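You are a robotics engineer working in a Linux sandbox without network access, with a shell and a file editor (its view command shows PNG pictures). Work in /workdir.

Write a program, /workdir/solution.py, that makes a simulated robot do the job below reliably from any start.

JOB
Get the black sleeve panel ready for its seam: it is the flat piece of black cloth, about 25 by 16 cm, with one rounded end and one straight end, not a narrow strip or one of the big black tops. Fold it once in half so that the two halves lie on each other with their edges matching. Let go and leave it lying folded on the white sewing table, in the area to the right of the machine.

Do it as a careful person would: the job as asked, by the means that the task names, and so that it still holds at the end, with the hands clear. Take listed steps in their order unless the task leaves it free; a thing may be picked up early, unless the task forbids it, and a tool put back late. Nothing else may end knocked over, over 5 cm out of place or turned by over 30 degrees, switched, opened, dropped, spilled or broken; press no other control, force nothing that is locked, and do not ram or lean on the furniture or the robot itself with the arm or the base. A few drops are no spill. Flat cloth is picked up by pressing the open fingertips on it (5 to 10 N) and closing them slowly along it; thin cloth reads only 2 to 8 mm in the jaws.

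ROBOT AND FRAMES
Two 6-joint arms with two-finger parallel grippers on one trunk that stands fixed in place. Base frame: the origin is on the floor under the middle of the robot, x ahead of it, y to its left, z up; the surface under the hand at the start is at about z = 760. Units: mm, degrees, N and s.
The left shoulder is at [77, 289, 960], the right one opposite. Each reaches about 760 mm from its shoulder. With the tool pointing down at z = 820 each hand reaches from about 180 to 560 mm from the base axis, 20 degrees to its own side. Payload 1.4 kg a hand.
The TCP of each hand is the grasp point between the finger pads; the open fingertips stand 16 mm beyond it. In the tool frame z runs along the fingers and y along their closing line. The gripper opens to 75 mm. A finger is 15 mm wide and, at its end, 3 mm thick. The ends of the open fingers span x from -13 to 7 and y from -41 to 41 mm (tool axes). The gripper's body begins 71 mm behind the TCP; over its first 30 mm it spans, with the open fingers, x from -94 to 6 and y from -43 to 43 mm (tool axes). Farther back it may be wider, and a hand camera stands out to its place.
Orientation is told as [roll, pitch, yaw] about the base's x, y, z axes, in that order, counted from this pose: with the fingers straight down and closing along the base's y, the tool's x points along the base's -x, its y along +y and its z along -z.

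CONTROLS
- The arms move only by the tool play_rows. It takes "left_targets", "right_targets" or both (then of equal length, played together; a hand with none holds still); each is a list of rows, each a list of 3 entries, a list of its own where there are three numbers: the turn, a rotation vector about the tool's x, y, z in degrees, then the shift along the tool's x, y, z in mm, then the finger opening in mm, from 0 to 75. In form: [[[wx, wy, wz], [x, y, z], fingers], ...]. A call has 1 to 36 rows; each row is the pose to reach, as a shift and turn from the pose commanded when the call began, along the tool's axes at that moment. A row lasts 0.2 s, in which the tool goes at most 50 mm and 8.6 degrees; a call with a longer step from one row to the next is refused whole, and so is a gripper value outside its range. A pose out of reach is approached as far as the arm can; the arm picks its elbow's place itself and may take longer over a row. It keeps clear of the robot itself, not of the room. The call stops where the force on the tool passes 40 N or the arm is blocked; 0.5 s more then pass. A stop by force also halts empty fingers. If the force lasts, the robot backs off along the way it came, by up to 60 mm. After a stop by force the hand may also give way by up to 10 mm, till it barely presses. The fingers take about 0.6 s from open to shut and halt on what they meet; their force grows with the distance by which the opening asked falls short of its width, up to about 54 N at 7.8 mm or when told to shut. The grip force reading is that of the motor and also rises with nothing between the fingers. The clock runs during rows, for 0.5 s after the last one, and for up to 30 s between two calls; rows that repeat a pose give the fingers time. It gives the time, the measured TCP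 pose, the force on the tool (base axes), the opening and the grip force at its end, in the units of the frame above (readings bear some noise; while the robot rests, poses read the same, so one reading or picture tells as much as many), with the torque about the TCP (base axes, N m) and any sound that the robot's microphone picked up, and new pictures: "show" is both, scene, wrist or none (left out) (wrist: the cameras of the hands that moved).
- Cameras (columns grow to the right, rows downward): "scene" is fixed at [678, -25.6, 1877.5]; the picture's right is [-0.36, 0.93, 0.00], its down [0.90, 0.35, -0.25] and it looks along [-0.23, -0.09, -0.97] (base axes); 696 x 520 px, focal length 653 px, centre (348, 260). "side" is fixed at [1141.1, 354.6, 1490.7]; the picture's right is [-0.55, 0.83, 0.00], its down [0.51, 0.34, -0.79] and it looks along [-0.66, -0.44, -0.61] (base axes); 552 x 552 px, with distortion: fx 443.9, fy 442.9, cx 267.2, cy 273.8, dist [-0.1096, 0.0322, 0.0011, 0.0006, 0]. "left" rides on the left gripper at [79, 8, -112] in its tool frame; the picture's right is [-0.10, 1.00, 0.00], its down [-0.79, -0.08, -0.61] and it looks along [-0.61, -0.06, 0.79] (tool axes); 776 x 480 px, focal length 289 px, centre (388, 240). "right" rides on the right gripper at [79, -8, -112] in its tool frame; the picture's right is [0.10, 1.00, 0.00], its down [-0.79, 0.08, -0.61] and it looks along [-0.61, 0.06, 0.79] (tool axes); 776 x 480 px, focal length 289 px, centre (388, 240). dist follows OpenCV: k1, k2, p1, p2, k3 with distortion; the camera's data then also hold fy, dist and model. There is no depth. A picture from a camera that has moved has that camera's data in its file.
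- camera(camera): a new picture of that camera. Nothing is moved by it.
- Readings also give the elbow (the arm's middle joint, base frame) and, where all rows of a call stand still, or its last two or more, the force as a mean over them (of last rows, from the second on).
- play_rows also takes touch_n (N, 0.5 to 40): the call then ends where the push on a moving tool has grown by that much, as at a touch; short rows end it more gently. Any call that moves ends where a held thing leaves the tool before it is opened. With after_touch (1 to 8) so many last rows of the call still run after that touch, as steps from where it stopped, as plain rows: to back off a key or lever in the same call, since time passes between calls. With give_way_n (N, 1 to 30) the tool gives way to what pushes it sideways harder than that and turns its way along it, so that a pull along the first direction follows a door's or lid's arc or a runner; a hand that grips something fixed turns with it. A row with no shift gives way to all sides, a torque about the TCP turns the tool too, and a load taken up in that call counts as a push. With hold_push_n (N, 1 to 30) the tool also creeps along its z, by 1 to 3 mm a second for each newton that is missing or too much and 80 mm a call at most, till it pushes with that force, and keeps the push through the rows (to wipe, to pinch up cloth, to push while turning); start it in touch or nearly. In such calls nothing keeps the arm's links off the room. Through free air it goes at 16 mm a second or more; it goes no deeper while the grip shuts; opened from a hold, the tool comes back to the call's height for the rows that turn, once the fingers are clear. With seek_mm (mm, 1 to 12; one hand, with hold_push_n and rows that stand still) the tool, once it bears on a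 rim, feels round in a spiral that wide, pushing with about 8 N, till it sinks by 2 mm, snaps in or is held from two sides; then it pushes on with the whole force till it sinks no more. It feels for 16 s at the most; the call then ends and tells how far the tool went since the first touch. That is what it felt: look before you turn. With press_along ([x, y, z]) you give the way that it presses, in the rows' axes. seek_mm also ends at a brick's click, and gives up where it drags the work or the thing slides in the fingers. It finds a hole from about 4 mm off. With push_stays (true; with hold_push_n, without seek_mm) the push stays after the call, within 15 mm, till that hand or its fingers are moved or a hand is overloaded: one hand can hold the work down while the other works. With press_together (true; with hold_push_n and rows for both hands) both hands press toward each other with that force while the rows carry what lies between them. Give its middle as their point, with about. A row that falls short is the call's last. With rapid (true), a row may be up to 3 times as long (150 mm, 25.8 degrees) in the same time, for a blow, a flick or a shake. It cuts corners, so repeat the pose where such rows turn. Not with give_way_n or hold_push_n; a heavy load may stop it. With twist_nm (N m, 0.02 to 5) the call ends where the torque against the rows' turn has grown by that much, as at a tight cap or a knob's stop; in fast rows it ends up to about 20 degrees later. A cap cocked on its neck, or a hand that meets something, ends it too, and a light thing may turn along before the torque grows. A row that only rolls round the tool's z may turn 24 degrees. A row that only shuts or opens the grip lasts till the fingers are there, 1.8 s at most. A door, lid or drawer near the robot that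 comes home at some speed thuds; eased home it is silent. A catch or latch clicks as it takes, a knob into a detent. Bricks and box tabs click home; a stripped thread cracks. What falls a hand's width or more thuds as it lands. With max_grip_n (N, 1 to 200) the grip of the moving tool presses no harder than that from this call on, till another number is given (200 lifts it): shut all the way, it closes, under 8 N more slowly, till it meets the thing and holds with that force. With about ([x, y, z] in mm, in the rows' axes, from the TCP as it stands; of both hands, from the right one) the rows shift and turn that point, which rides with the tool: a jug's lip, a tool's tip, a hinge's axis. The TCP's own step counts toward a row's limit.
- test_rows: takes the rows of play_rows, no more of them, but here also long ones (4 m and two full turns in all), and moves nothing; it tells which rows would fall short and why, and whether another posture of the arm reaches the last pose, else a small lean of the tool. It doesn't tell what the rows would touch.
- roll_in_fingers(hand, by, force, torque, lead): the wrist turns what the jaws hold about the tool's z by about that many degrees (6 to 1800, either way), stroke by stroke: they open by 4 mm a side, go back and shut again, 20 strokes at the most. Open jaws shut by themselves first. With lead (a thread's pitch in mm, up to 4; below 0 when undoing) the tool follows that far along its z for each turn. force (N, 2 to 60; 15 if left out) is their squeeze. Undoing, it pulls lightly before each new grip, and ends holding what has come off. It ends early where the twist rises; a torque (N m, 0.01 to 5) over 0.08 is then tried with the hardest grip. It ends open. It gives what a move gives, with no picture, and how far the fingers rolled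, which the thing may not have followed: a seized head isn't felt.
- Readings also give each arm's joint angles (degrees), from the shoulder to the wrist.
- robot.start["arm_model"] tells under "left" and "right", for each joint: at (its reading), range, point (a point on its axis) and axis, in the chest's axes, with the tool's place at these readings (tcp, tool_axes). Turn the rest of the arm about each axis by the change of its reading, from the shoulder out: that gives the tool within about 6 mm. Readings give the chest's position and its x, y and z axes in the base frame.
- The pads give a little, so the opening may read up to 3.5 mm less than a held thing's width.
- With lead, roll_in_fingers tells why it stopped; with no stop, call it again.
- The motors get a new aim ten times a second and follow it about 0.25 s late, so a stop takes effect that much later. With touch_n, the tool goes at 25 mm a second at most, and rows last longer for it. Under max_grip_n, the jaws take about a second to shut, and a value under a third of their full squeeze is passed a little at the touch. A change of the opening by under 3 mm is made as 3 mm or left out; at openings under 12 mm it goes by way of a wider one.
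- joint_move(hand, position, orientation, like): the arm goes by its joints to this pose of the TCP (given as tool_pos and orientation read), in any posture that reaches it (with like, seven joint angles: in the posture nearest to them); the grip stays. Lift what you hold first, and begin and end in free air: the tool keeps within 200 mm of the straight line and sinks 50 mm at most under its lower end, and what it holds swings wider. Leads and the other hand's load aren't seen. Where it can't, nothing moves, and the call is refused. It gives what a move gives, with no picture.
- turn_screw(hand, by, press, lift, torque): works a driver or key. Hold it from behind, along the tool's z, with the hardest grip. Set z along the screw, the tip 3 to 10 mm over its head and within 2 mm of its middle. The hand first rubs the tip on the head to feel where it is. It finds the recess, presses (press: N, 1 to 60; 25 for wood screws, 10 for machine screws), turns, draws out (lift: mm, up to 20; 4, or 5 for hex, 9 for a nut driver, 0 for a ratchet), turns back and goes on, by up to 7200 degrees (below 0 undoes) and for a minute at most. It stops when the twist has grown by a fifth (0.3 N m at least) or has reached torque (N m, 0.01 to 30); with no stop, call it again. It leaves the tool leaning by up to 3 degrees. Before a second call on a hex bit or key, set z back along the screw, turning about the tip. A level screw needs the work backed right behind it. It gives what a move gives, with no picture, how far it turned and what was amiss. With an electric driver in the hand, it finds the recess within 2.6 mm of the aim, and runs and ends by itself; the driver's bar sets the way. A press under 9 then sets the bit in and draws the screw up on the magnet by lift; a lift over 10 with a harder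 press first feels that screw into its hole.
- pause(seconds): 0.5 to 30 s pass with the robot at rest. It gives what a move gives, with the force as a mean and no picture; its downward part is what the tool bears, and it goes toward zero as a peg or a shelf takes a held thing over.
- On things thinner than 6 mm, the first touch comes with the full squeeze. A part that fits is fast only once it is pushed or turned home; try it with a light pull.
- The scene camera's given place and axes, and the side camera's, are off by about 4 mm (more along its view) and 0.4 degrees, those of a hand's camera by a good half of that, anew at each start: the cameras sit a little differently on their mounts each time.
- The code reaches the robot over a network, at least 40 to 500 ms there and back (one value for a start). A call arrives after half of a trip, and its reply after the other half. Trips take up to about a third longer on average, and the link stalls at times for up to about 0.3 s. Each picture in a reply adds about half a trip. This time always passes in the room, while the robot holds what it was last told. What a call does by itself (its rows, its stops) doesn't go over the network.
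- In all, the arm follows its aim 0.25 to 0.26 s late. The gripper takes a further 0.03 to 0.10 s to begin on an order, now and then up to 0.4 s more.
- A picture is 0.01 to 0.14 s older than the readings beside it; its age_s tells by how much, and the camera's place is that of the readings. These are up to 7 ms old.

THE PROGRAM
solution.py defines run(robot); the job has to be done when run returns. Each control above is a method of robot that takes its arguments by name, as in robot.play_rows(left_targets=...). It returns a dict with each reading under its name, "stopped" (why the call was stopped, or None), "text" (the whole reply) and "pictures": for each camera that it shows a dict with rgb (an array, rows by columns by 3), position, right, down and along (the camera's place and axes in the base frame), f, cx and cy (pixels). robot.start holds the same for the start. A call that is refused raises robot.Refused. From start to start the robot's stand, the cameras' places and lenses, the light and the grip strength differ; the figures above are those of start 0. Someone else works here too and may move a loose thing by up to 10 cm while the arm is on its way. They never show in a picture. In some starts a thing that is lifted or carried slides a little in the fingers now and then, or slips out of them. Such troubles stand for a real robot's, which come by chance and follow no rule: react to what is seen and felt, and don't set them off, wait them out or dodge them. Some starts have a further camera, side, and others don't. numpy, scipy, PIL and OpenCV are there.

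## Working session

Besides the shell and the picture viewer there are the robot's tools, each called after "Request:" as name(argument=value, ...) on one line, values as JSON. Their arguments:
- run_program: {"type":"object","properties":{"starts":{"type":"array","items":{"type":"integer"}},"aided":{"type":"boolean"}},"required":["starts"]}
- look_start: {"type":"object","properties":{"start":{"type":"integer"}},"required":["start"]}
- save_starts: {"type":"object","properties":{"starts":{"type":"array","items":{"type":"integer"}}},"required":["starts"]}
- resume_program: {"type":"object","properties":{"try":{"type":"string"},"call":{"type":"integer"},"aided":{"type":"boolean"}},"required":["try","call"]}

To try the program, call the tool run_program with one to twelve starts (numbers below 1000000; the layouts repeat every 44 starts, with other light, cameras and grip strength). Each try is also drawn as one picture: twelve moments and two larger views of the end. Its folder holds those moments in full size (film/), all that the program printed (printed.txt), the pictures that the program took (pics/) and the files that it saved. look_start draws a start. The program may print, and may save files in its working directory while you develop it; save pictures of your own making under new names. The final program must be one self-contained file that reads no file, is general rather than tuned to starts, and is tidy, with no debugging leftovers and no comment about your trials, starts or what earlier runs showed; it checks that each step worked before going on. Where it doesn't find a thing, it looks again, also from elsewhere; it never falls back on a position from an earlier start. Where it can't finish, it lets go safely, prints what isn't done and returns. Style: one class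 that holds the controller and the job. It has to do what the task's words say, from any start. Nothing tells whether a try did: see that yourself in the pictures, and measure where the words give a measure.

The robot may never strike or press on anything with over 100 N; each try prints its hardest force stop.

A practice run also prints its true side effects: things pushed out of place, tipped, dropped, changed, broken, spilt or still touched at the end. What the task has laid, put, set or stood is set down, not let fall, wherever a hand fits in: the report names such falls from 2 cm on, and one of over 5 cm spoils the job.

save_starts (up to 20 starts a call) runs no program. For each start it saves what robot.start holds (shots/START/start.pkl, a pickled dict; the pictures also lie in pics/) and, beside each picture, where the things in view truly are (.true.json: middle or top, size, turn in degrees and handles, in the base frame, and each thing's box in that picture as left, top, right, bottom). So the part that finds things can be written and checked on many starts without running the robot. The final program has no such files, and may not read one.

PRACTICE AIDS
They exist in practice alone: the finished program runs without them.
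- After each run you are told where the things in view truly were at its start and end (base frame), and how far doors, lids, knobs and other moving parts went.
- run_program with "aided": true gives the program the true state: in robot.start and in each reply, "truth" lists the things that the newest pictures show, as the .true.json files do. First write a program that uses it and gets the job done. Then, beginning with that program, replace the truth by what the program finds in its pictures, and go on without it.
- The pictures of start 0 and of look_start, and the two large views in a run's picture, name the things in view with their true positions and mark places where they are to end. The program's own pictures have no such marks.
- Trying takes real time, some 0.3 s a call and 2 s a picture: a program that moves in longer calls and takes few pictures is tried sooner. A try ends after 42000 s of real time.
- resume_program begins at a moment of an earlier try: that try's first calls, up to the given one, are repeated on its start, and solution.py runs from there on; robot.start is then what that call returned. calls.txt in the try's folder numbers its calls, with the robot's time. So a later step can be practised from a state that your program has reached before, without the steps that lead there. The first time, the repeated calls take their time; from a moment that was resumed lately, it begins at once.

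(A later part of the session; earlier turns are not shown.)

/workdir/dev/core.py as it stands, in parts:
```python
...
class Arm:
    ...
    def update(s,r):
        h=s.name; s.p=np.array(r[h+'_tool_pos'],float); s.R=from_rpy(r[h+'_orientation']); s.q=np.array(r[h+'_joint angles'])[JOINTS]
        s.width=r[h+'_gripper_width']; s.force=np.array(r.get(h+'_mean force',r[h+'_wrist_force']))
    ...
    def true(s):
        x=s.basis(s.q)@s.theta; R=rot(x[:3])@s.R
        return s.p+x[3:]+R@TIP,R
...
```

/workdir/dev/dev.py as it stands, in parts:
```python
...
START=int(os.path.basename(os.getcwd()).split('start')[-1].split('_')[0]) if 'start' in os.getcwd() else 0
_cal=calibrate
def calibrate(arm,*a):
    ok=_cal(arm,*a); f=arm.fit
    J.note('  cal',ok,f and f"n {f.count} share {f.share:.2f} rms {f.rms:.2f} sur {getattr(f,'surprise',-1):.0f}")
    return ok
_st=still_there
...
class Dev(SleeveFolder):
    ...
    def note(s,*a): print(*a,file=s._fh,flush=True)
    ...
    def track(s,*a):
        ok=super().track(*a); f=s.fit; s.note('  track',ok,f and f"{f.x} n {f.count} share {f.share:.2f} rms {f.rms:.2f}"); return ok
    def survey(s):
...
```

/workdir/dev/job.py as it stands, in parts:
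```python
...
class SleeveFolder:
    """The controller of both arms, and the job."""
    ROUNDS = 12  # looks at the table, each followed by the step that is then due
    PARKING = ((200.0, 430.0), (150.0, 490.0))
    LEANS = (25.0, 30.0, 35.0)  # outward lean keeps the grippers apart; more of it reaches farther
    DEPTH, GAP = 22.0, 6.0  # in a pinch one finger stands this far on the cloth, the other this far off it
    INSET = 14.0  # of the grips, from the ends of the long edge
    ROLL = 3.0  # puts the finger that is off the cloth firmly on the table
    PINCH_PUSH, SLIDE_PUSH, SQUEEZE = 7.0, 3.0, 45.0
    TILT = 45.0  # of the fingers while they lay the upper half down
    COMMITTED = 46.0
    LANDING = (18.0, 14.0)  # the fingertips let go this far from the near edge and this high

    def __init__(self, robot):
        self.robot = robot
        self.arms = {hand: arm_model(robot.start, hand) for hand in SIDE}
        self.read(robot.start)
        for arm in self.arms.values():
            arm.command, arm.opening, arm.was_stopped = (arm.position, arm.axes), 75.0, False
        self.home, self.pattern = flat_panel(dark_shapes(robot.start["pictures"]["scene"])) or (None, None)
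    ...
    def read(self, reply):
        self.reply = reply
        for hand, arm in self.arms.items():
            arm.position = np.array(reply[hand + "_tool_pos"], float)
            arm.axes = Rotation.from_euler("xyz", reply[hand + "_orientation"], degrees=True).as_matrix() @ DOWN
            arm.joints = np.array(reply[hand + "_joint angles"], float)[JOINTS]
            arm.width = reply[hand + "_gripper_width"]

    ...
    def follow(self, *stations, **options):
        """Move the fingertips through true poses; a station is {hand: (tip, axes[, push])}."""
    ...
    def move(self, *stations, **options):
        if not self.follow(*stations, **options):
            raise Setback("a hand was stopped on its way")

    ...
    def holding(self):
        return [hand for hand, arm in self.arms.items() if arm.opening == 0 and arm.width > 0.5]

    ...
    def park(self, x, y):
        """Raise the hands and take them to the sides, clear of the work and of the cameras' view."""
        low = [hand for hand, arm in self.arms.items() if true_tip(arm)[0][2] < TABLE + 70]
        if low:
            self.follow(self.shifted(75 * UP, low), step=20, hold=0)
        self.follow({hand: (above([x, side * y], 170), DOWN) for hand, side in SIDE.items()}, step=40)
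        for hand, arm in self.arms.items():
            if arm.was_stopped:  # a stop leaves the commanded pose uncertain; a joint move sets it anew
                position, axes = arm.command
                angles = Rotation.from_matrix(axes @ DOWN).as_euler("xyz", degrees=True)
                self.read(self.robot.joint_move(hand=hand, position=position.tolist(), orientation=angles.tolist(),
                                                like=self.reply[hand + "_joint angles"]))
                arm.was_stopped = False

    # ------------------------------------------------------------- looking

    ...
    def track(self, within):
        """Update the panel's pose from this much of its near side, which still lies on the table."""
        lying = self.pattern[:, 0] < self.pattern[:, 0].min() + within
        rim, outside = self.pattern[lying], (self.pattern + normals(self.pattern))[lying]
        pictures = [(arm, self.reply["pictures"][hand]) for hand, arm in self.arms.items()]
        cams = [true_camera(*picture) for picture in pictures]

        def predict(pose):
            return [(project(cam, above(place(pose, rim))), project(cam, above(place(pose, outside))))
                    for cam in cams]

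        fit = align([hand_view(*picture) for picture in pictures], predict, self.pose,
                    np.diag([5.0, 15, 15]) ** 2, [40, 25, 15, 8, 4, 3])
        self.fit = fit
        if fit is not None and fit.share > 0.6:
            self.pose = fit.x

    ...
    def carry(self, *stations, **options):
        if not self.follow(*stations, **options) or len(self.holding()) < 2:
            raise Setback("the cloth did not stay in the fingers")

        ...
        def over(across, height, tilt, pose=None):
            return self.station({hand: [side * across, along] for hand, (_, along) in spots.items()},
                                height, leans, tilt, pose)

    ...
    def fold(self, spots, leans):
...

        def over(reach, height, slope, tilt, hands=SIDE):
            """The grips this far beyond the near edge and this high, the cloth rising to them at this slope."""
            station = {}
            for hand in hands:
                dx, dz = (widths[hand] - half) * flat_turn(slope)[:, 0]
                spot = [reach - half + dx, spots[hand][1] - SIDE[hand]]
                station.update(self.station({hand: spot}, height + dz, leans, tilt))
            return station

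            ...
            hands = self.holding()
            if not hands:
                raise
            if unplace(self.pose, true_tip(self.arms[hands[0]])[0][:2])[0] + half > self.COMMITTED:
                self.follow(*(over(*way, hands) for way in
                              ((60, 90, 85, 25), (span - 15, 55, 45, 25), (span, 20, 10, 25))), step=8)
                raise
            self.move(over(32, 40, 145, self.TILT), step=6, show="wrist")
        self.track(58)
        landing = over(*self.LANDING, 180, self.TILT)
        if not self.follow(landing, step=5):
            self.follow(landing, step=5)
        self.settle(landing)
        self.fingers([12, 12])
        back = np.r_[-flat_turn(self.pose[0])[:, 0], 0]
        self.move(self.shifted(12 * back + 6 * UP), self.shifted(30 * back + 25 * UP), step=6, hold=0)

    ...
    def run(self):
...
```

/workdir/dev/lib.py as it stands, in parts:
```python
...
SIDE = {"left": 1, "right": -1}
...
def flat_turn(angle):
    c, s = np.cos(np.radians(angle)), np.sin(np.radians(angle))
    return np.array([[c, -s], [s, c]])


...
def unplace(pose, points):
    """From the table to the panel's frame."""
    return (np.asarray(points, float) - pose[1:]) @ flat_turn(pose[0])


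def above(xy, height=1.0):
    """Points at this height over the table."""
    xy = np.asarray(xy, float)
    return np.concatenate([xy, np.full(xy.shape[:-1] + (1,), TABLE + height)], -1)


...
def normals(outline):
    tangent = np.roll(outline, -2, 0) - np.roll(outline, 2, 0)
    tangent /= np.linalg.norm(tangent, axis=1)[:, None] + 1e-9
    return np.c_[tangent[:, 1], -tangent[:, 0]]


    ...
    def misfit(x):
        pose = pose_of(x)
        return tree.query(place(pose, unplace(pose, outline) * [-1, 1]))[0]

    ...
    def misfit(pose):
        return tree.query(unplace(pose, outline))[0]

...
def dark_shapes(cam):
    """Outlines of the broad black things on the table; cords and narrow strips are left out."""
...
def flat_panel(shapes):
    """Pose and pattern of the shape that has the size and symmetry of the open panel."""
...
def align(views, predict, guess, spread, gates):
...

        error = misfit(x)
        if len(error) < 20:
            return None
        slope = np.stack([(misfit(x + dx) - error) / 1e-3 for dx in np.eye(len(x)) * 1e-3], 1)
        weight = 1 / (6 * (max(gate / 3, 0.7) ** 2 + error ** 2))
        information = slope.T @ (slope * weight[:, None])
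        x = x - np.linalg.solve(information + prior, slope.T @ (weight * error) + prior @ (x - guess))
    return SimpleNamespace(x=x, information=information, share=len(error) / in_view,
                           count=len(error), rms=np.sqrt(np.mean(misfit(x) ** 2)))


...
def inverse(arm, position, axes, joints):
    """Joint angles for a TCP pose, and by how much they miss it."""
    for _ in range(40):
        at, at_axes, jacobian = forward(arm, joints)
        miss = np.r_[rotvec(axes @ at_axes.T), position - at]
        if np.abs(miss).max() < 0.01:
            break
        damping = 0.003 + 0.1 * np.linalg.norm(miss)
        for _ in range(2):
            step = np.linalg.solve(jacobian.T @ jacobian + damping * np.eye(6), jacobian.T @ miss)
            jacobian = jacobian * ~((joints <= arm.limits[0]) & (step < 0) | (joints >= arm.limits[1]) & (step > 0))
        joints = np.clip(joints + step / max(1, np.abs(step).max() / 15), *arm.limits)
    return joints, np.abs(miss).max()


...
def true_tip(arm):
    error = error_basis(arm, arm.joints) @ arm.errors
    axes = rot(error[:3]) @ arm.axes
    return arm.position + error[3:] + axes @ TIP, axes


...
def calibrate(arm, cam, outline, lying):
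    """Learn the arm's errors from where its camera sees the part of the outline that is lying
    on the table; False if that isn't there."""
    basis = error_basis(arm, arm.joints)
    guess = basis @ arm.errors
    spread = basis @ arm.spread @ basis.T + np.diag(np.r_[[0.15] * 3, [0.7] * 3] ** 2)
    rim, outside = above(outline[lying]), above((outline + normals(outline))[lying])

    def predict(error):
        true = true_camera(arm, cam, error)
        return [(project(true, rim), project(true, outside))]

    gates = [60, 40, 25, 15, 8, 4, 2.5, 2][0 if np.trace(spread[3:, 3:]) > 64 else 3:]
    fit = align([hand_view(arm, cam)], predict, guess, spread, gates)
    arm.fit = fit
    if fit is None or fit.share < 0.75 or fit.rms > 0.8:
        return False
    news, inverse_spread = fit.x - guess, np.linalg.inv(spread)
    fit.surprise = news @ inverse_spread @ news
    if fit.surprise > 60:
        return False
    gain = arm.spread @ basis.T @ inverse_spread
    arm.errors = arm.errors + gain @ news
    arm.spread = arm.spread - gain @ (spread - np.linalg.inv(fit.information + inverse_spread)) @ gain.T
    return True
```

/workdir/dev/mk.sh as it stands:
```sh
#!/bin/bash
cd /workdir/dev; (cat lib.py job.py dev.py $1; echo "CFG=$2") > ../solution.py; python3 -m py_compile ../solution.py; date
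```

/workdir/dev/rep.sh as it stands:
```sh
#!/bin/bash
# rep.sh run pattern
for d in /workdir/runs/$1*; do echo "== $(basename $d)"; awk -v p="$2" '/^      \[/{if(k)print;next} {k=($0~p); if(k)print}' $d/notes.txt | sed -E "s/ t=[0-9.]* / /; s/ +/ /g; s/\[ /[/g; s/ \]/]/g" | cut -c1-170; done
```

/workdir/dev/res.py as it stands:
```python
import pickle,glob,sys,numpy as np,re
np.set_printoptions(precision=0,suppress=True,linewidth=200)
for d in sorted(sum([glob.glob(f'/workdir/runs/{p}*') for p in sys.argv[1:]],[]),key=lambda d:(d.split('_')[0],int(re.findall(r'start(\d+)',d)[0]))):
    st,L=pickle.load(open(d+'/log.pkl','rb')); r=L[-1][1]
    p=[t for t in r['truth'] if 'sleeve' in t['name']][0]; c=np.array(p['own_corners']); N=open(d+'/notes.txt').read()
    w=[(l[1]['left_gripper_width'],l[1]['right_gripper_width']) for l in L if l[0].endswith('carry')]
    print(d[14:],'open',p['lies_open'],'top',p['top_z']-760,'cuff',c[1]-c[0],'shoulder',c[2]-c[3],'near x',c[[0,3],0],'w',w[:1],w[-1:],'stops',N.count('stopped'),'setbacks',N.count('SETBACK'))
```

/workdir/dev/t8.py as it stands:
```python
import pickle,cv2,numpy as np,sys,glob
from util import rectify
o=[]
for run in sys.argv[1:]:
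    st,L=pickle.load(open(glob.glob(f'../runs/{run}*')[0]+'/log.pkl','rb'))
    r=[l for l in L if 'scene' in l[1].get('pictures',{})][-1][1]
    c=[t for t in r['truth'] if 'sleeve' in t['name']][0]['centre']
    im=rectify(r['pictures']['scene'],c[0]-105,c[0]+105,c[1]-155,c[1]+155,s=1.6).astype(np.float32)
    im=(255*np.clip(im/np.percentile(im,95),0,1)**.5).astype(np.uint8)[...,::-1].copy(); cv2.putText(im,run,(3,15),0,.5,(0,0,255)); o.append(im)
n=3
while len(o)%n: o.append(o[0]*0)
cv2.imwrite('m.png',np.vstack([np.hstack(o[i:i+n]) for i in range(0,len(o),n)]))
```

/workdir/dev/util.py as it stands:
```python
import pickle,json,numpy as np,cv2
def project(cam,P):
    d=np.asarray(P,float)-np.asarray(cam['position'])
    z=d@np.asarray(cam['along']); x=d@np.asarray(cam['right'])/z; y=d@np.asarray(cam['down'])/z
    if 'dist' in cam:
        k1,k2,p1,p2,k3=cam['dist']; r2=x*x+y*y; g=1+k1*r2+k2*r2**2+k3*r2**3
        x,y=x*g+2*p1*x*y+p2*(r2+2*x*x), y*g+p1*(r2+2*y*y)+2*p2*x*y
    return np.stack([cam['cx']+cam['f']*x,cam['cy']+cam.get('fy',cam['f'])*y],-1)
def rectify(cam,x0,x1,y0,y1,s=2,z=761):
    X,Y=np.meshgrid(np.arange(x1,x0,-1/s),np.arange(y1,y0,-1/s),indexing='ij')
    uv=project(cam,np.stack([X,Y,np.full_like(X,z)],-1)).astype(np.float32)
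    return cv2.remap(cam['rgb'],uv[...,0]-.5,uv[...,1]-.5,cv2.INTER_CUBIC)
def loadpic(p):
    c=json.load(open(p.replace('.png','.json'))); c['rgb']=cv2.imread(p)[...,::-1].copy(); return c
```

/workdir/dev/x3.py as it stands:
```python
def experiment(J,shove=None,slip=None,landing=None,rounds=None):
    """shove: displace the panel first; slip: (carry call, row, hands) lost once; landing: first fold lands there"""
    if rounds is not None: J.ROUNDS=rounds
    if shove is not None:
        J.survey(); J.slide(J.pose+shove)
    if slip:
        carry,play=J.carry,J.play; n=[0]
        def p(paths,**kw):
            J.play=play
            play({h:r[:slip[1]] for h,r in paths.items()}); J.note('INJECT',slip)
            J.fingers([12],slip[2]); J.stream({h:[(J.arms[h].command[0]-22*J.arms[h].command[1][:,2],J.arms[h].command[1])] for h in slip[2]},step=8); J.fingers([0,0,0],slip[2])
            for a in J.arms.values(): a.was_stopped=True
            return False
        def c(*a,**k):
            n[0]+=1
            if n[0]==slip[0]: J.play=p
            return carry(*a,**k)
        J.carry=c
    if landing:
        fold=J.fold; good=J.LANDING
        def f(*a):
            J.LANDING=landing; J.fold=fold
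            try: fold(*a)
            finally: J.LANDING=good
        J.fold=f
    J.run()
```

Request:
run_program(starts=[29,32,39,40], aided=true)

```text
start 29: the program ran to its end; ended at 48 s after 20 calls; force stops 0; side effects: none; picture: runs/015_start29/film.png
truly, at the start (base frame, mm): cut sleeve panel middle [430.0, -20.0, 761.0], its own corners [[364.0, -132.0, 761.0], [495.0, -131.0, 761.0], [509.0, 43.0, 761.0], [356.0, 50.0, 761.0]], 100% lying open; sewing table wing top [570.0, -20.0, 760.0], turned -90.0 degrees; feather trim middle [438.0, 280.0, 761.0], its own corners [[420.0, 409.0, 761.0], [420.0, 151.0, 761.0], [450.0, 149.0, 761.0], [450.0, 411.0, 761.0]], 100% lying open; feather trim middle [508.0, 275.0, 761.0], its own corners [[495.0, 401.0, 761.0], [500.0, 148.0, 761.0], [530.0, 152.0, 761.0], [525.0, 399.0, 761.0]], 100% lying open; lint brush middle [630.0, 207.0, 765.0], turned -82.0 degrees; handwheel middle [515.0, 458.0, 910.0], turned to 0.0 degrees (shut 0.0, open 360.0); empty bobbin middle [594.0, 380.0, 768.0], turned -90.0 degrees; bobbin middle [624.0, 346.0, 768.0], turned -90.0 degrees; bobbin tray middle [610.0, 380.0, 767.0], turned -90.0 degrees; empty bobbin middle [594.0, 414.0, 768.0], turned -90.0 degrees; bobbin middle [627.0, 410.0, 768.0], turned -90.0 degrees; power switch middle [451.0, 542.0, 936.0], turned to 14.0 degrees (shut -14.0, open 14.0); reverse lever middle [431.0, 550.0, 816.0], turned to -0.0 degrees (shut 0.0, open 24.0); iron heat dial middle [575.0, -420.0, 848.0], turned to 0.0 degrees (shut 0.0, open 270.0); sewing machine plug middle [776.0, 240.0, 812.0], turned -90.0 degrees; side table isolator middle [777.0, 131.0, 812.0], turned to 90.0 degrees (shut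 0.0, open 90.0)
truly, at the end (base frame, mm): cut sleeve panel middle [463.0, -18.0, 763.0], its own corners [[447.0, -131.0, 761.0], [468.0, -126.0, 770.0], [415.0, 32.0, 769.0], [417.0, 48.0, 761.0]], 55% lying open; sewing table wing top [570.0, -20.0, 760.0], turned -90.0 degrees; power switch middle [451.0, 542.0, 936.0], turned to 14.0 degrees (shut -14.0, open 14.0); needle lamp button middle [452.0, 576.0, 936.0], slid to -0.0 (shut 0.0, open 3.0); reverse lever middle [431.0, 550.0, 816.0], turned to -0.0 degrees (shut 0.0, open 24.0); stitch length dial middle [453.0, 570.0, 858.0], turned to 0.0 degrees (shut -90.0, open 90.0); sew button middle [452.0, 605.0, 936.0], slid to -0.0 (shut 0.0, open 3.0); handwheel middle [515.0, 458.0, 910.0], turned to 0.0 degrees (shut 0.0, open 360.0); feather trim middle [438.0, 280.0, 761.0], its own corners [[420.0, 409.0, 761.0], [420.0, 151.0, 761.0], [450.0, 149.0, 761.0], [450.0, 411.0, 761.0]], 100% lying open; bobbin winder latch middle [520.0, 570.0, 993.0], turned to 0.0 degrees (shut 0.0, open 26.0); winder spindle middle [515.0, 600.0, 985.0], turned to 0.0 degrees (shut 0.0, open 360.0); iron heat dial middle [575.0, -420.0, 848.0], turned to 0.0 degrees (shut 0.0, open 270.0); feather trim middle [508.0, 275.0, 761.0], its own corners [[495.0, 401.0, 761.0], [500.0, 148.0, 761.0], [530.0, 152.0, 761.0], [525.0, 399.0, 761.0]], 100% lying open; iron middle [560.0, -420.0, 845.0], turned 0.0 degrees; silicone iron rest middle [560.0, -420.0, 764.0], turned -90.0 degrees; feather trim middle [451.0, 732.0, 762.0], its own corners [[415.0, 772.0, 763.0], [408.0, 635.0, 761.0], [546.0, 745.0, 763.0], [538.0, 754.0, 763.0]], 100% lying open
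truly, parts that move: handwheel turns from 0 (shut) to 360 (open) degrees: 0 at the start, 0 to 0 on the way, 0 at the end; power switch turns from -14 (shut) to 14 (open) degrees: 14 at the start, 14 to 14 on the way, 14 at the end; reverse lever turns from 0 (shut) to 24 (open) degrees: -0 at the start, -0 to -0 on the way, -0 at the end; iron heat dial turns from 0 (shut) to 270 (open) degrees: 0 at the start, 0 to 0 on the way, 0 at the end; side table isolator turns from 0 (shut) to 90 (open) degrees: 90 at the start, 90 to 90 on the way, 90 at the end; needle lamp button slides from 0 (shut) to 3 (open) mm: -0 at the start, -0 to -0 on the way, -0 at the end; stitch length dial turns from -90 (shut) to 90 (open) degrees: 0 at the start, 0 to 0 on the way, 0 at the end; sew button slides from 0 (shut) to 3 (open) mm: -0 at the start, -0 to -0 on the way, -0 at the end
The sleeve panel lies folded in half on the table.

start 32: the program ran to its end; ended at 61 s after 27 calls; force stops 0; side effects: none; picture: runs/015_start32/film.png
truly, at the start (base frame, mm): cut sleeve panel middle [430.0, -20.0, 761.0], its own corners [[364.0, -132.0, 761.0], [495.0, -131.0, 761.0], [509.0, 43.0, 761.0], [356.0, 50.0, 761.0]], 100% lying open; sewing table wing top [570.0, -20.0, 760.0], turned -90.0 degrees; feather trim middle [438.0, 280.0, 761.0], its own corners [[420.0, 409.0, 761.0], [420.0, 151.0, 761.0], [450.0, 149.0, 761.0], [450.0, 411.0, 761.0]], 100% lying open; iron cord middle [621.0, -326.0, 769.0]; iron heat dial middle [575.0, -420.0, 848.0], turned to 0.0 degrees (shut 0.0, open 270.0); iron middle [560.0, -420.0, 845.0], turned 0.0 degrees; silicone iron rest middle [560.0, -420.0, 764.0], turned -90.0 degrees; feather trim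 middle [508.0, 275.0, 761.0], its own corners [[495.0, 401.0, 761.0], [500.0, 148.0, 761.0], [530.0, 152.0, 761.0], [525.0, 399.0, 761.0]], 100% lying open; lint brush middle [630.0, 207.0, 765.0], turned -82.0 degrees; handwheel middle [515.0, 458.0, 910.0], turned to 0.0 degrees (shut 0.0, open 360.0); mug middle [795.0, -180.0, 807.0], turned 110.0 degrees; thread cone middle [790.0, -75.0, 817.0], turned -90.0 degrees; iron plug middle [788.0, -350.0, 810.0], turned -90.0 degrees; empty bobbin middle [594.0, 380.0, 768.0], turned -90.0 degrees; bobbin middle [624.0, 346.0, 768.0], turned -90.0 degrees
truly, at the end (base frame, mm): cut sleeve panel middle [451.0, -37.0, 763.0], its own corners [[407.0, -144.0, 761.0], [419.0, -140.0, 769.0], [435.0, 29.0, 769.0], [423.0, 37.0, 761.0]], 55% lying open; sewing table wing top [570.0, -20.0, 760.0], turned -90.0 degrees; handwheel middle [515.0, 458.0, 910.0], turned to 0.0 degrees (shut 0.0, open 360.0); feather trim middle [438.0, 280.0, 761.0], its own corners [[420.0, 409.0, 761.0], [420.0, 151.0, 761.0], [450.0, 149.0, 761.0], [450.0, 411.0, 761.0]], 100% lying open; bobbin winder latch middle [520.0, 570.0, 993.0], turned to 0.0 degrees (shut 0.0, open 26.0); iron heat dial middle [575.0, -420.0, 848.0], turned to 0.0 degrees (shut 0.0, open 270.0); feather trim middle [508.0, 275.0, 761.0], its own corners [[495.0, 401.0, 761.0], [500.0, 148.0, 761.0], [530.0, 152.0, 761.0], [525.0, 399.0, 761.0]], 100% lying open; iron middle [560.0, -420.0, 845.0], turned 0.0 degrees; silicone iron rest middle [560.0, -420.0, 764.0], turned -90.0 degrees; empty bobbin middle [594.0, 414.0, 768.0], turned -90.0 degrees; empty bobbin middle [594.0, 380.0, 768.0], turned -90.0 degrees; bobbin tray middle [610.0, 380.0, 767.0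], turned -90.0 degrees
truly, parts that move: iron heat dial turns from 0 (shut) to 270 (open) degrees: 0 at the start, 0 to 0 on the way, 0 at the end; handwheel turns from 0 (shut) to 360 (open) degrees: 0 at the start, 0 to 0 on the way, 0 at the end; bobbin winder latch turns from 0 (shut) to 26 (open) degrees: 0 at the start, 0 to 0 on the way, 0 at the end; side table isolator turns from 0 (shut) to 90 (open) degrees: 90 at the start, 90 to 90 on the way, 90 at the end
The sleeve panel lies folded in half on the table.

start 39: the program ran to its end; ended at 170 s after 79 calls; force stops 0; side effects: none; picture: runs/015_start39/film.png
truly, at the start (base frame, mm): cut sleeve panel middle [430.0, -20.0, 761.0], its own corners [[364.0, -132.0, 761.0], [495.0, -131.0, 761.0], [509.0, 43.0, 761.0], [356.0, 50.0, 761.0]], 100% lying open; sewing table wing top [570.0, -20.0, 760.0], turned -90.0 degrees; feather trim middle [438.0, 280.0, 761.0], its own corners [[420.0, 409.0, 761.0], [420.0, 151.0, 761.0], [450.0, 149.0, 761.0], [450.0, 411.0, 761.0]], 100% lying open; feather trim middle [508.0, 275.0, 761.0], its own corners [[495.0, 401.0, 761.0], [500.0, 148.0, 761.0], [530.0, 152.0, 761.0], [525.0, 399.0, 761.0]], 100% lying open; iron heat dial middle [575.0, -420.0, 848.0], turned to 0.0 degrees (shut 0.0, open 270.0); iron cord middle [621.0, -326.0, 769.0]; iron middle [560.0, -420.0, 845.0], turned 0.0 degrees; silicone iron rest middle [560.0, -420.0, 764.0], turned -90.0 degrees
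truly, at the end (base frame, mm): cut sleeve panel middle [455.0, -19.0, 763.0], its own corners [[428.0, -127.0, 761.0], [434.0, -125.0, 770.0], [429.0, 41.0, 776.0], [422.0, 46.0, 761.0]], 51% lying open; sewing table wing top [570.0, -20.0, 760.0], turned -90.0 degrees; handwheel middle [515.0, 458.0, 910.0], turned to 0.0 degrees (shut 0.0, open 360.0); feather trim middle [438.0, 280.0, 761.0], its own corners [[420.0, 409.0, 761.0], [420.0, 151.0, 761.0], [450.0, 149.0, 761.0], [450.0, 411.0, 761.0]], 100% lying open; iron heat dial middle [575.0, -420.0, 848.0], turned to 0.0 degrees (shut 0.0, open 270.0); feather trim middle [508.0, 275.0, 761.0], its own corners [[495.0, 401.0, 761.0], [500.0, 148.0, 761.0], [530.0, 152.0, 761.0], [525.0, 399.0, 761.0]], 100% lying open; iron middle [560.0, -420.0, 845.0], turned 0.0 degrees; silicone iron rest middle [560.0, -420.0, 764.0], turned -90.0 degrees; empty bobbin middle [594.0, 414.0, 768.0], turned -90.0 degrees; empty bobbin middle [594.0, 380.0, 768.0], turned -90.0 degrees
truly, parts that move: iron heat dial turns from 0 (shut) to 270 (open) degrees: 0 at the start, 0 to 0 on the way, 0 at the end; reverse lever turns from 0 (shut) to 24 (open) degrees: -0 at the start, -0 to -0 on the way, -0 at the end; stitch length dial turns from -90 (shut) to 90 (open) degrees: 0 at the start, 0 to 0 on the way, 0 at the end; handwheel turns from 0 (shut) to 360 (open) degrees: 0 at the start, 0 to 0 on the way, 0 at the end; side table isolator turns from 0 (shut) to 90 (open) degrees: 90 at the start, 90 to 90 on the way, 90 at the end
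The sleeve panel lies folded in half on the table.

start 40: the program ran to its end; ended at 157 s after 64 calls; force stops 0; side effects: none; picture: runs/015_start40/film.png
truly, at the start (base frame, mm): cut sleeve panel middle [430.0, -20.0, 761.0], its own corners [[364.0, -132.0, 761.0], [495.0, -131.0, 761.0], [509.0, 43.0, 761.0], [356.0, 50.0, 761.0]], 100% lying open; sewing table wing top [570.0, -20.0, 760.0], turned -90.0 degrees; feather trim middle [438.0, 280.0, 761.0], its own corners [[420.0, 409.0, 761.0], [420.0, 151.0, 761.0], [450.0, 149.0, 761.0], [450.0, 411.0, 761.0]], 100% lying open; feather trim middle [508.0, 275.0, 761.0], its own corners [[495.0, 401.0, 761.0], [500.0, 148.0, 761.0], [530.0, 152.0, 761.0], [525.0, 399.0, 761.0]], 100% lying open; iron heat dial middle [575.0, -420.0, 848.0], turned to 0.0 degrees (shut 0.0, open 270.0); iron cord middle [621.0, -326.0, 769.0]; iron middle [560.0, -420.0, 845.0], turned 0.0 degrees; silicone iron rest middle [560.0, -420.0, 764.0], turned -90.0 degrees
truly, at the end (base frame, mm): cut sleeve panel middle [457.0, -25.0, 764.0], its own corners [[430.0, -135.0, 761.0], [445.0, -129.0, 774.0], [432.0, 38.0, 771.0], [420.0, 39.0, 761.0]], 52% lying open; sewing table wing top [570.0, -20.0, 760.0], turned -90.0 degrees; power switch middle [451.0, 542.0, 936.0], turned to 14.0 degrees (shut -14.0, open 14.0); reverse lever middle [431.0, 550.0, 816.0], turned to -0.0 degrees (shut 0.0, open 24.0); stitch length dial middle [453.0, 570.0, 858.0], turned to 0.0 degrees (shut -90.0, open 90.0); handwheel middle [515.0, 458.0, 910.0], turned to 0.0 degrees (shut 0.0, open 360.0); feather trim middle [438.0, 280.0, 761.0], its own corners [[420.0, 409.0, 761.0], [420.0, 151.0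, 761.0], [450.0, 149.0, 761.0], [450.0, 411.0, 761.0]], 100% lying open; iron heat dial middle [575.0, -420.0, 848.0], turned to 0.0 degrees (shut 0.0, open 270.0); feather trim middle [508.0, 275.0, 761.0], its own corners [[495.0, 401.0, 761.0], [500.0, 148.0, 761.0], [530.0, 152.0, 761.0], [525.0, 399.0, 761.0]], 100% lying open; iron middle [560.0, -420.0, 845.0], turned 0.0 degrees; silicone iron rest middle [560.0, -420.0, 764.0], turned -90.0 degrees; empty bobbin middle [594.0, 414.0, 768.0], turned -90.0 degrees; empty bobbin middle [594.0, 380.0, 768.0], turned -90.0 degrees
truly, parts that move: iron heat dial turns from 0 (shut) to 270 (open) degrees: 0 at the start, 0 to 0 on the way, 0 at the end; power switch turns from -14 (shut) to 14 (open) degrees: 14 at the start, 14 to 14 on the way, 14 at the end; reverse lever turns from 0 (shut) to 24 (open) degrees: -0 at the start, -0 to -0 on the way, -0 at the end; stitch length dial turns from -90 (shut) to 90 (open) degrees: 0 at the start, 0 to 0 on the way, 0 at the end; handwheel turns from 0 (shut) to 360 (open) degrees: 0 at the start, 0 to 0 on the way, 0 at the end; side table isolator turns from 0 (shut) to 90 (open) degrees: 90 at the start, 90 to 90 on the way, 90 at the end
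The sleeve panel lies folded in half on the table.
```

```bash
cd /workdir/dev; ./rep.sh 015 'SURVEY|INJECT|False|stopped|SETB|open_out.carry|pinch.fingers'; python3 res.py 015; python3 t8.py 015_start{29,32,39,40}
```

```text
== 015_start29
 SURVEY flat [0. 425.3 -33.2] area 1.0 lying 1.0
#7 pinch.fingers |l [490.1 18.5 756.4] Fz 9 w 1.7 g 55 |r [482.3 -126. 760.] Fz 10 w 1.8 g 45
 [[378,-135,1],[488,-127,2],[497,40,0],[365,47,1]] top 11 open 0.97
 SURVEY folded [-2.3 491.6 -33.8] area 0.489 lying 1.0
== 015_start32
 SURVEY flat [-0. 424.4 -16.3] area 1.0 lying 1.0
#9 pinch.fingers |l [493.2 36.1 760.4] Fz 9 w 1.6 g 59 |r [480.8 -112.5 759.7] Fz 10 w 1.6 g 59
 [[377,-130,1],[484,-129,2],[500,42,2],[370,51,1]] top 11 open 0.95
INJECT (4, 1, ['left'])
 SURVEY folded [-6.5 484.4 -32.4] area 0.481 lying 1.0
== 015_start39
 SURVEY flat [-0.6 431.1 -22.1] area 1.0 lying 1.0
#8 pinch.fingers |l [502.6 28. 763.1] Fz 10 w 1.7 g 57 |r [487.2 -117.7 760.4] Fz 11 w 1.7 g 57
 [[380,-134,1],[491,-127,3],[506,34,3],[372,47,1]] top 11 open 0.95
INJECT (4, 4, ['right'])
SETBACK the cloth did not stay in the fingers
 SURVEY untidy [-5. 503.1 -20.4] area 0.825 lying 0.69
#26 pinch.fingers |l [439.7 37.8 762.8] Fz 11 w 1.4 g 57 |r [437.7 -90.8 760.7] Fz 11 w 0.0 g 44
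 [[436,-118,1],[475,-65,12],[565,54,1],[436,48,1]] top 22 open 0.82
#27 c.carry stopped in row 12 (right hand): the held thing left the tool; the comm |l [438.7 37.4 772.1] Fz 0 w 1.4 g 57 |r [437.4 -90.1 770.3] Fz 1 w 0.0 g 44
 [[433,-114,1],[474,-61,12],[566,57,1],[435,50,10]] top 22 open 0.83
SETBACK the cloth did not stay in the fingers
 SURVEY untidy [1.6 500.4 -11.3] area 0.798 lying 0.57
#38 pinch.fingers |l [432.6 41.4 762.8] Fz 12 w 1.7 g 57 |r [443. -81. 760.5] Fz 10 w 1.4 g 56
 [[428,-104,10],[465,-62,14],[559,53,1],[428,50,1]] top 22 open 0.78
 SURVEY flat [-1.9 413.2 -21.2] area 0.933 lying 0.77
 cal False n 173 share 0.96 rms 1.19 sur -1
 cal False n 144 share 0.92 rms 1.05 sur -1
SETBACK the panel was not seen where it was expected
 SURVEY flat [-1.8 413.2 -21.2] area 0.933 lying 0.76
 cal False n 168 share 0.93 rms 1.08 sur -1
 cal False n 139 share 0.91 rms 1.07 sur -1
 cal False n 144 share 0.91 rms 0.82 sur -1
 cal False n 157 share 0.73 rms 0.78 sur -1
 cal False n 121 share 0.87 rms 1.02 sur -1
#59 pinch.fingers |l [476.5 30. 760.4] Fz 9 w 1.7 g 57 |r [456.5 -120.1 758.4] Fz 9 w 1.7 g 57
 [[352,-130,1],[457,-126,3],[475,37,2],[348,48,1]] top 15 open 0.91
 SURVEY folded [-1.1 497.7 -20.8] area 0.467 lying 0.76
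== 015_start40
 SURVEY flat [-0.4 428.3 -19.7] area 1.0 lying 1.0
#9 pinch.fingers |l [497.2 31. 763.2] Fz 10 w 1.6 g 46 |r [483.5 -114.3 762.7] Fz 11 w 1.6 g 54
 [[384,-137,1],[489,-123,3],[504,41,2],[368,44,1]] top 12 open 0.96
 SURVEY untidy [-3.9 494.6 -26.8] area 0.655 lying 0.62
#26 pinch.fingers |l [429.5 28. 763.5] Fz 12 w 1.6 g 53 |r [433.1 -115. 763.4] Fz 11 w 1.6 g 54
 [[435,-133,10],[481,-127,19],[470,31,11],[433,36,0]] top 21 open 0.61
#28 open_out.carry |l [486.1 25. 910.3] Fz -1 w 1.6 g 55 |r [477.9 -117.8 909.6] Fz -2 w 0.6 g 54
 [[477,-134,156],[475,-124,42],[491,33,23],[488,32,145]] top 156 open 0.2
#29 open_out.carry |l [361.1 31.3 771.1] Fz -3 w 1.6 g 55 |r [363.3 -111.6 772.4] Fz -1 w 0.6 g 54
 [[363,-131,19],[472,-126,0],[496,43,1],[363,39,6]] top 19 open 0.95
 SURVEY flat [1.2 419.8 -22.] area 0.94 lying 0.86
 cal False n 144 share 0.86 rms 0.82 sur -1
SETBACK the panel was not seen where it was expected
 SURVEY flat [1.3 419.8 -22.] area 0.94 lying 0.86
#49 pinch.fingers |l [482.7 31.2 762.4] Fz 10 w 1.9 g 49 |r [467.2 -114.5 762.5] Fz 11 w 1.6 g 54
 [[364,-133,1],[474,-125,4],[487,40,2],[359,44,1]] top 14 open 0.94
 SURVEY folded [0.4 494.8 -22.1] area 0.464 lying 0.86
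015_start29 open 0.55 top 14.0 cuff [21.  5.  9.] shoulder [ -2. -16.   8.] near x [447. 417.] w [(1.7, 1.8)] [(1.7, 1.8)] stops 0 setbacks 0
015_start32 open 0.55 top 16.0 cuff [12.  4.  8.] shoulder [12. -8.  8.] near x [407. 423.] w [(1.6, 1.6)] [(1.6, 1.6)] stops 0 setbacks 0
015_start39 open 0.51 top 16.0 cuff [6. 2. 9.] shoulder [ 7. -5. 15.] near x [428. 422.] w [(1.7, 1.7)] [(1.7, 1.7)] stops 1 setbacks 3
015_start40 open 0.52 top 16.0 cuff [15.  6. 13.] shoulder [12. -1. 10.] near x [430. 420.] w [(1.6, 1.6)] [(1.6, 1.6)] stops 0 setbacks 1
```

```bash
cd /workdir/dev; ./rep.sh 015_start29 '.' | grep -v '^ cal' | tail -n +14; python3 - <<'E'
import json
d=json.load(open('/workdir/shots/0/pics/000_scene.true.json'))
d=d if isinstance(d,list) else d.get('things',d)
for t in d:
    if isinstance(t,str): print(t, str(d[t])[:200]); continue
    if 'wing' in t['name'] or 'sleeve' in t['name']: print(t)
E
```

```text
 [[382,-134,1],[487,-127,24],[497,40,19],[370,48,1]] top 33 open 0.93
#9 fold.carry |l [494.6 16.9 842.3] Fz 0 w 1.7 g 55 |r [493.3 -124.4 832.1] Fz 1 w 1.8 g 45
 [[429,-130,1],[496,-127,74],[501,41,83],[427,53,1]] top 92 open 0.58
#10 fold.carry |l [477. 18.3 841.3] Fz -2 w 1.7 g 55 |r [477.9 -124.5 832.2] Fz -2 w 1.8 g 45
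 [[429,-129,1],[479,-126,74],[481,41,83],[427,53,1]] top 91 open 0.49
 track None [-1.6 493.5 -35.] n 204 share 0.91 rms 0.66
#11 fold.carry |l [447.3 17. 799.7] Fz 2 w 1.7 g 55 |r [451.8 -125.7 792.9] Fz 2 w 1.8 g 45
 [[427,-130,1],[453,-127,35],[453,40,43],[426,53,1]] top 51 open 0.55
 track None [-2.3 491.6 -33.8] n 135 share 0.99 rms 0.28
#12 f.fold |l [477.2 16.7 772.9] Fz 2 w 1.7 g 55 |r [484.7 -124. 774.2] Fz 2 w 1.8 g 44
 [[441,-130,1],[485,-124,16],[481,39,16],[425,51,1]] top 30 open 0.55
#13 fold.settle |l [477.2 16.7 773.] Fz 2 w 1.7 g 55 |r [482.2 -127. 772.5] Fz -3 w 1.8 g 44
 [[444,-132,1],[483,-127,14],[481,39,16],[424,49,1]] top 27 open 0.55
#14 fold.settle |l [477.4 16.7 773.] Fz 2 w 1.7 g 55 |r [482.9 -125.2 772.8] Fz -4 w 1.8 g 45
#15 fold.fingers |l [477.5 16.5 772.8] Fz 2 w 11.7 g 0 |r [483.8 -124.9 773.7] Fz -4 w 11.8 g 0
 [[445,-132,1],[484,-127,19],[489,39,17],[424,49,1]] top 25 open 0.55
#16 f.fold |l [446.3 19.9 795.8] Fz -4 w 11.7 g 0 |r [452.8 -124.2 798.7] Fz -2 w 11.8 g 0
 [[447,-131,1],[468,-126,10],[451,32,41],[417,48,1]] top 41 open 0.55
#17 survey.park |l [447.6 20.3 871.9] Fz -4 w 11.7 g 0 |r [453. -124.6 876.7] Fz -3 w 11.8 g 0
 [[447,-131,1],[468,-126,10],[415,32,9],[417,48,1]] top 14 open 0.55
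#18 survey.park |l [201. 430.2 933.3] Fz -3 w 11.7 g 0 |r [200.9 -428.9 934.2] Fz -2 w 11.8 g 0
 SURVEY folded [-2.3 491.6 -33.8] area 0.489 lying 1.0
{'name': 'cut sleeve panel', 'centre': [430.0, -70.0, 761.0], 'corners': [[495.0, -181.0, 761.0], [462.0, 44.0, 761.0], [394.0, 42.0, 761.0], [364.0, -182.0, 761.0]], 'top_z': 761.0, 'own_corners': [[364.0, -182.0, 761.0], [495.0, -181.0, 761.0], [509.0, -7.0, 761.0], [356.0, 0.0, 761.0]], 'lies_open': 1.0, 'box': [297, 228, 443, 338]}
{'name': 'sewing table wing', 'top': [570.0, -70.0, 760.0], 'size': [880.0, 340.0], 'yaw': -90.0}
```

```bash
cd /workdir/dev; cp lib.py old/lib_v3.py; cp job.py old/job_v3.py; python3 - <<'E'
s=open('lib.py').read()
def rep(a,b):
    global s
    assert s.count(a)==1,a
    s=s.replace(a,b)
rep("    arm.fit = fit\n","")
rep('''    fit.surprise = news @ inverse_spread @ news
    if fit.surprise > 60:
''','''    if news @ inverse_spread @ news > 60:
''')
rep('''    return SimpleNamespace(x=x, information=information, share=len(error) / in_view,
                           count=len(error), rms=np.sqrt(np.mean(misfit(x) ** 2)))
''','''    return SimpleNamespace(x=x, information=information, share=len(error) / in_view,
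                           rms=np.sqrt(np.mean(misfit(x) ** 2)))
''')
rep('''    rim, outside = above(outline[lying]), above((outline + normals(outline))[lying])

    def predict(error):''','''    rim, outside = above(outline[lying]), above((outline + normals(outline))[lying])
    if len(rim) < 20:
        return False

    def predict(error):''')
rep('''        for _ in range(2):
            step =''','''        for _ in range(2):  # the second pass leaves out joints that stand at a limit
            step =''')
open('lib.py','w').write(s)

s=open('job.py').read()
rep("        self.fit = fit\n","")
rep('''    COMMITTED = 46.0
''','''    COMMITTED = 46.0  # with the grips nearer than this to the near edge, one hand can finish the fold
''')
rep('''                position, axes = arm.command
                angles''','''                arm.was_stopped = False
                position, axes = arm.command
                angles''')
rep('''"_joint angles"]))
                arm.was_stopped = False
''','''"_joint angles"]))
''')
rep("arm.width > 0.5]","arm.width > 0.25]")
a=s.index("        def over(reach"); b=s.index("        self.track(58)")
s=s[:a]+'''        def over(reach, height, slope, tilt):
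            """The grips this far beyond the near edge and this high, the cloth rising to them at this slope."""
            station = {}
            for hand, (_, along) in spots.items():
                dx, dz = (widths[hand] - half) * flat_turn(slope)[:, 0]
                station.update(self.station({hand: [reach - half + dx, along - SIDE[hand]]}, height + dz, leans, tilt))
            return station

        # The lift draws the lower half outward, onto the far half of where the panel first lay.
        span, pull = 2 * half - self.DEPTH, self.home[1] + half + 5 - self.pose[1]
        self.pose[1] += pull
        try:
            self.carry(over(max(span - pull, 60), 55, 60, 4), over(66, 80, 85, 10), step=6, turn=4)
            self.carry(over(50, 80, 95, self.TILT), step=6, turn=4, show="wrist")
            self.track(53)
            self.carry(over(44, 62, 120, self.TILT), over(32, 40, 145, self.TILT), step=6, show="wrist")
        except Setback:
            tips = [unplace(self.pose, true_tip(self.arms[hand])[0][:2]) for hand in self.holding()]
            if not tips:
                raise
            if tips[0][0] + half > self.COMMITTED:  # lay the cloth back flat and begin again
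                self.follow(over(60, 90, 85, 25), over(span - 15, 55, 45, 25), over(span, 20, 10, 25), step=8)
                raise
            self.move(over(32, 40, 145, self.TILT), step=6, show="wrist")
'''+s[b:]
open('job.py','w').write(s)

s=open('dev.py').read()
rep('''_cal=calibrate
def calibrate(arm,*a):
    ok=_cal(arm,*a); f=arm.fit
    J.note('  cal',ok,f and f"n {f.count} share {f.share:.2f} rms {f.rms:.2f} sur {getattr(f,'surprise',-1):.0f}")
''','''_al=align; FIT=None
def align(*a):
    global FIT
    FIT=_al(*a); return FIT
_cal=calibrate
def calibrate(arm,*a):
    ok=_cal(arm,*a); f=FIT
    J.note('  cal',ok,f and f"share {f.share:.2f} rms {f.rms:.2f}")
''')
rep('f=s.fit;','f=FIT;'); rep(' n {f.count}','')
open('dev.py','w').write(s)
E
cat > final.sh <<'E'
#!/bin/bash
cd /workdir/dev; (cat lib.py; echo; cat job.py; printf '\n\ndef run(robot):\n    SleeveFolder(robot).run()\n') > ../solution.py; python3 -m py_compile ../solution.py; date
E
chmod +x final.sh
python3 - <<'E'
import pickle,glob,numpy as np
exec(open('/workdir/dev/lib.py').read())
n=0;m=0
for f in sorted(glob.glob('/workdir/shots/*/start.pkl')):
    st=pickle.load(open(f,'rb')); r=flat_panel(dark_shapes(st['pictures']['scene'])); n+=1; m+=r is not None
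print(m,n)
E
./mk.sh x3.py "{41:dict(slip=(2,6,['left'])),42:dict(slip=(3,5,['right'])),43:dict(slip=(4,1,['left'])),7:dict(slip=(4,1,['right'])),10:dict(slip=(3,5,['left','right'])),13:dict(slip=(1,3,['right']))}"
```

```text
19 32
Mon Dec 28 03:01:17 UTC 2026
```

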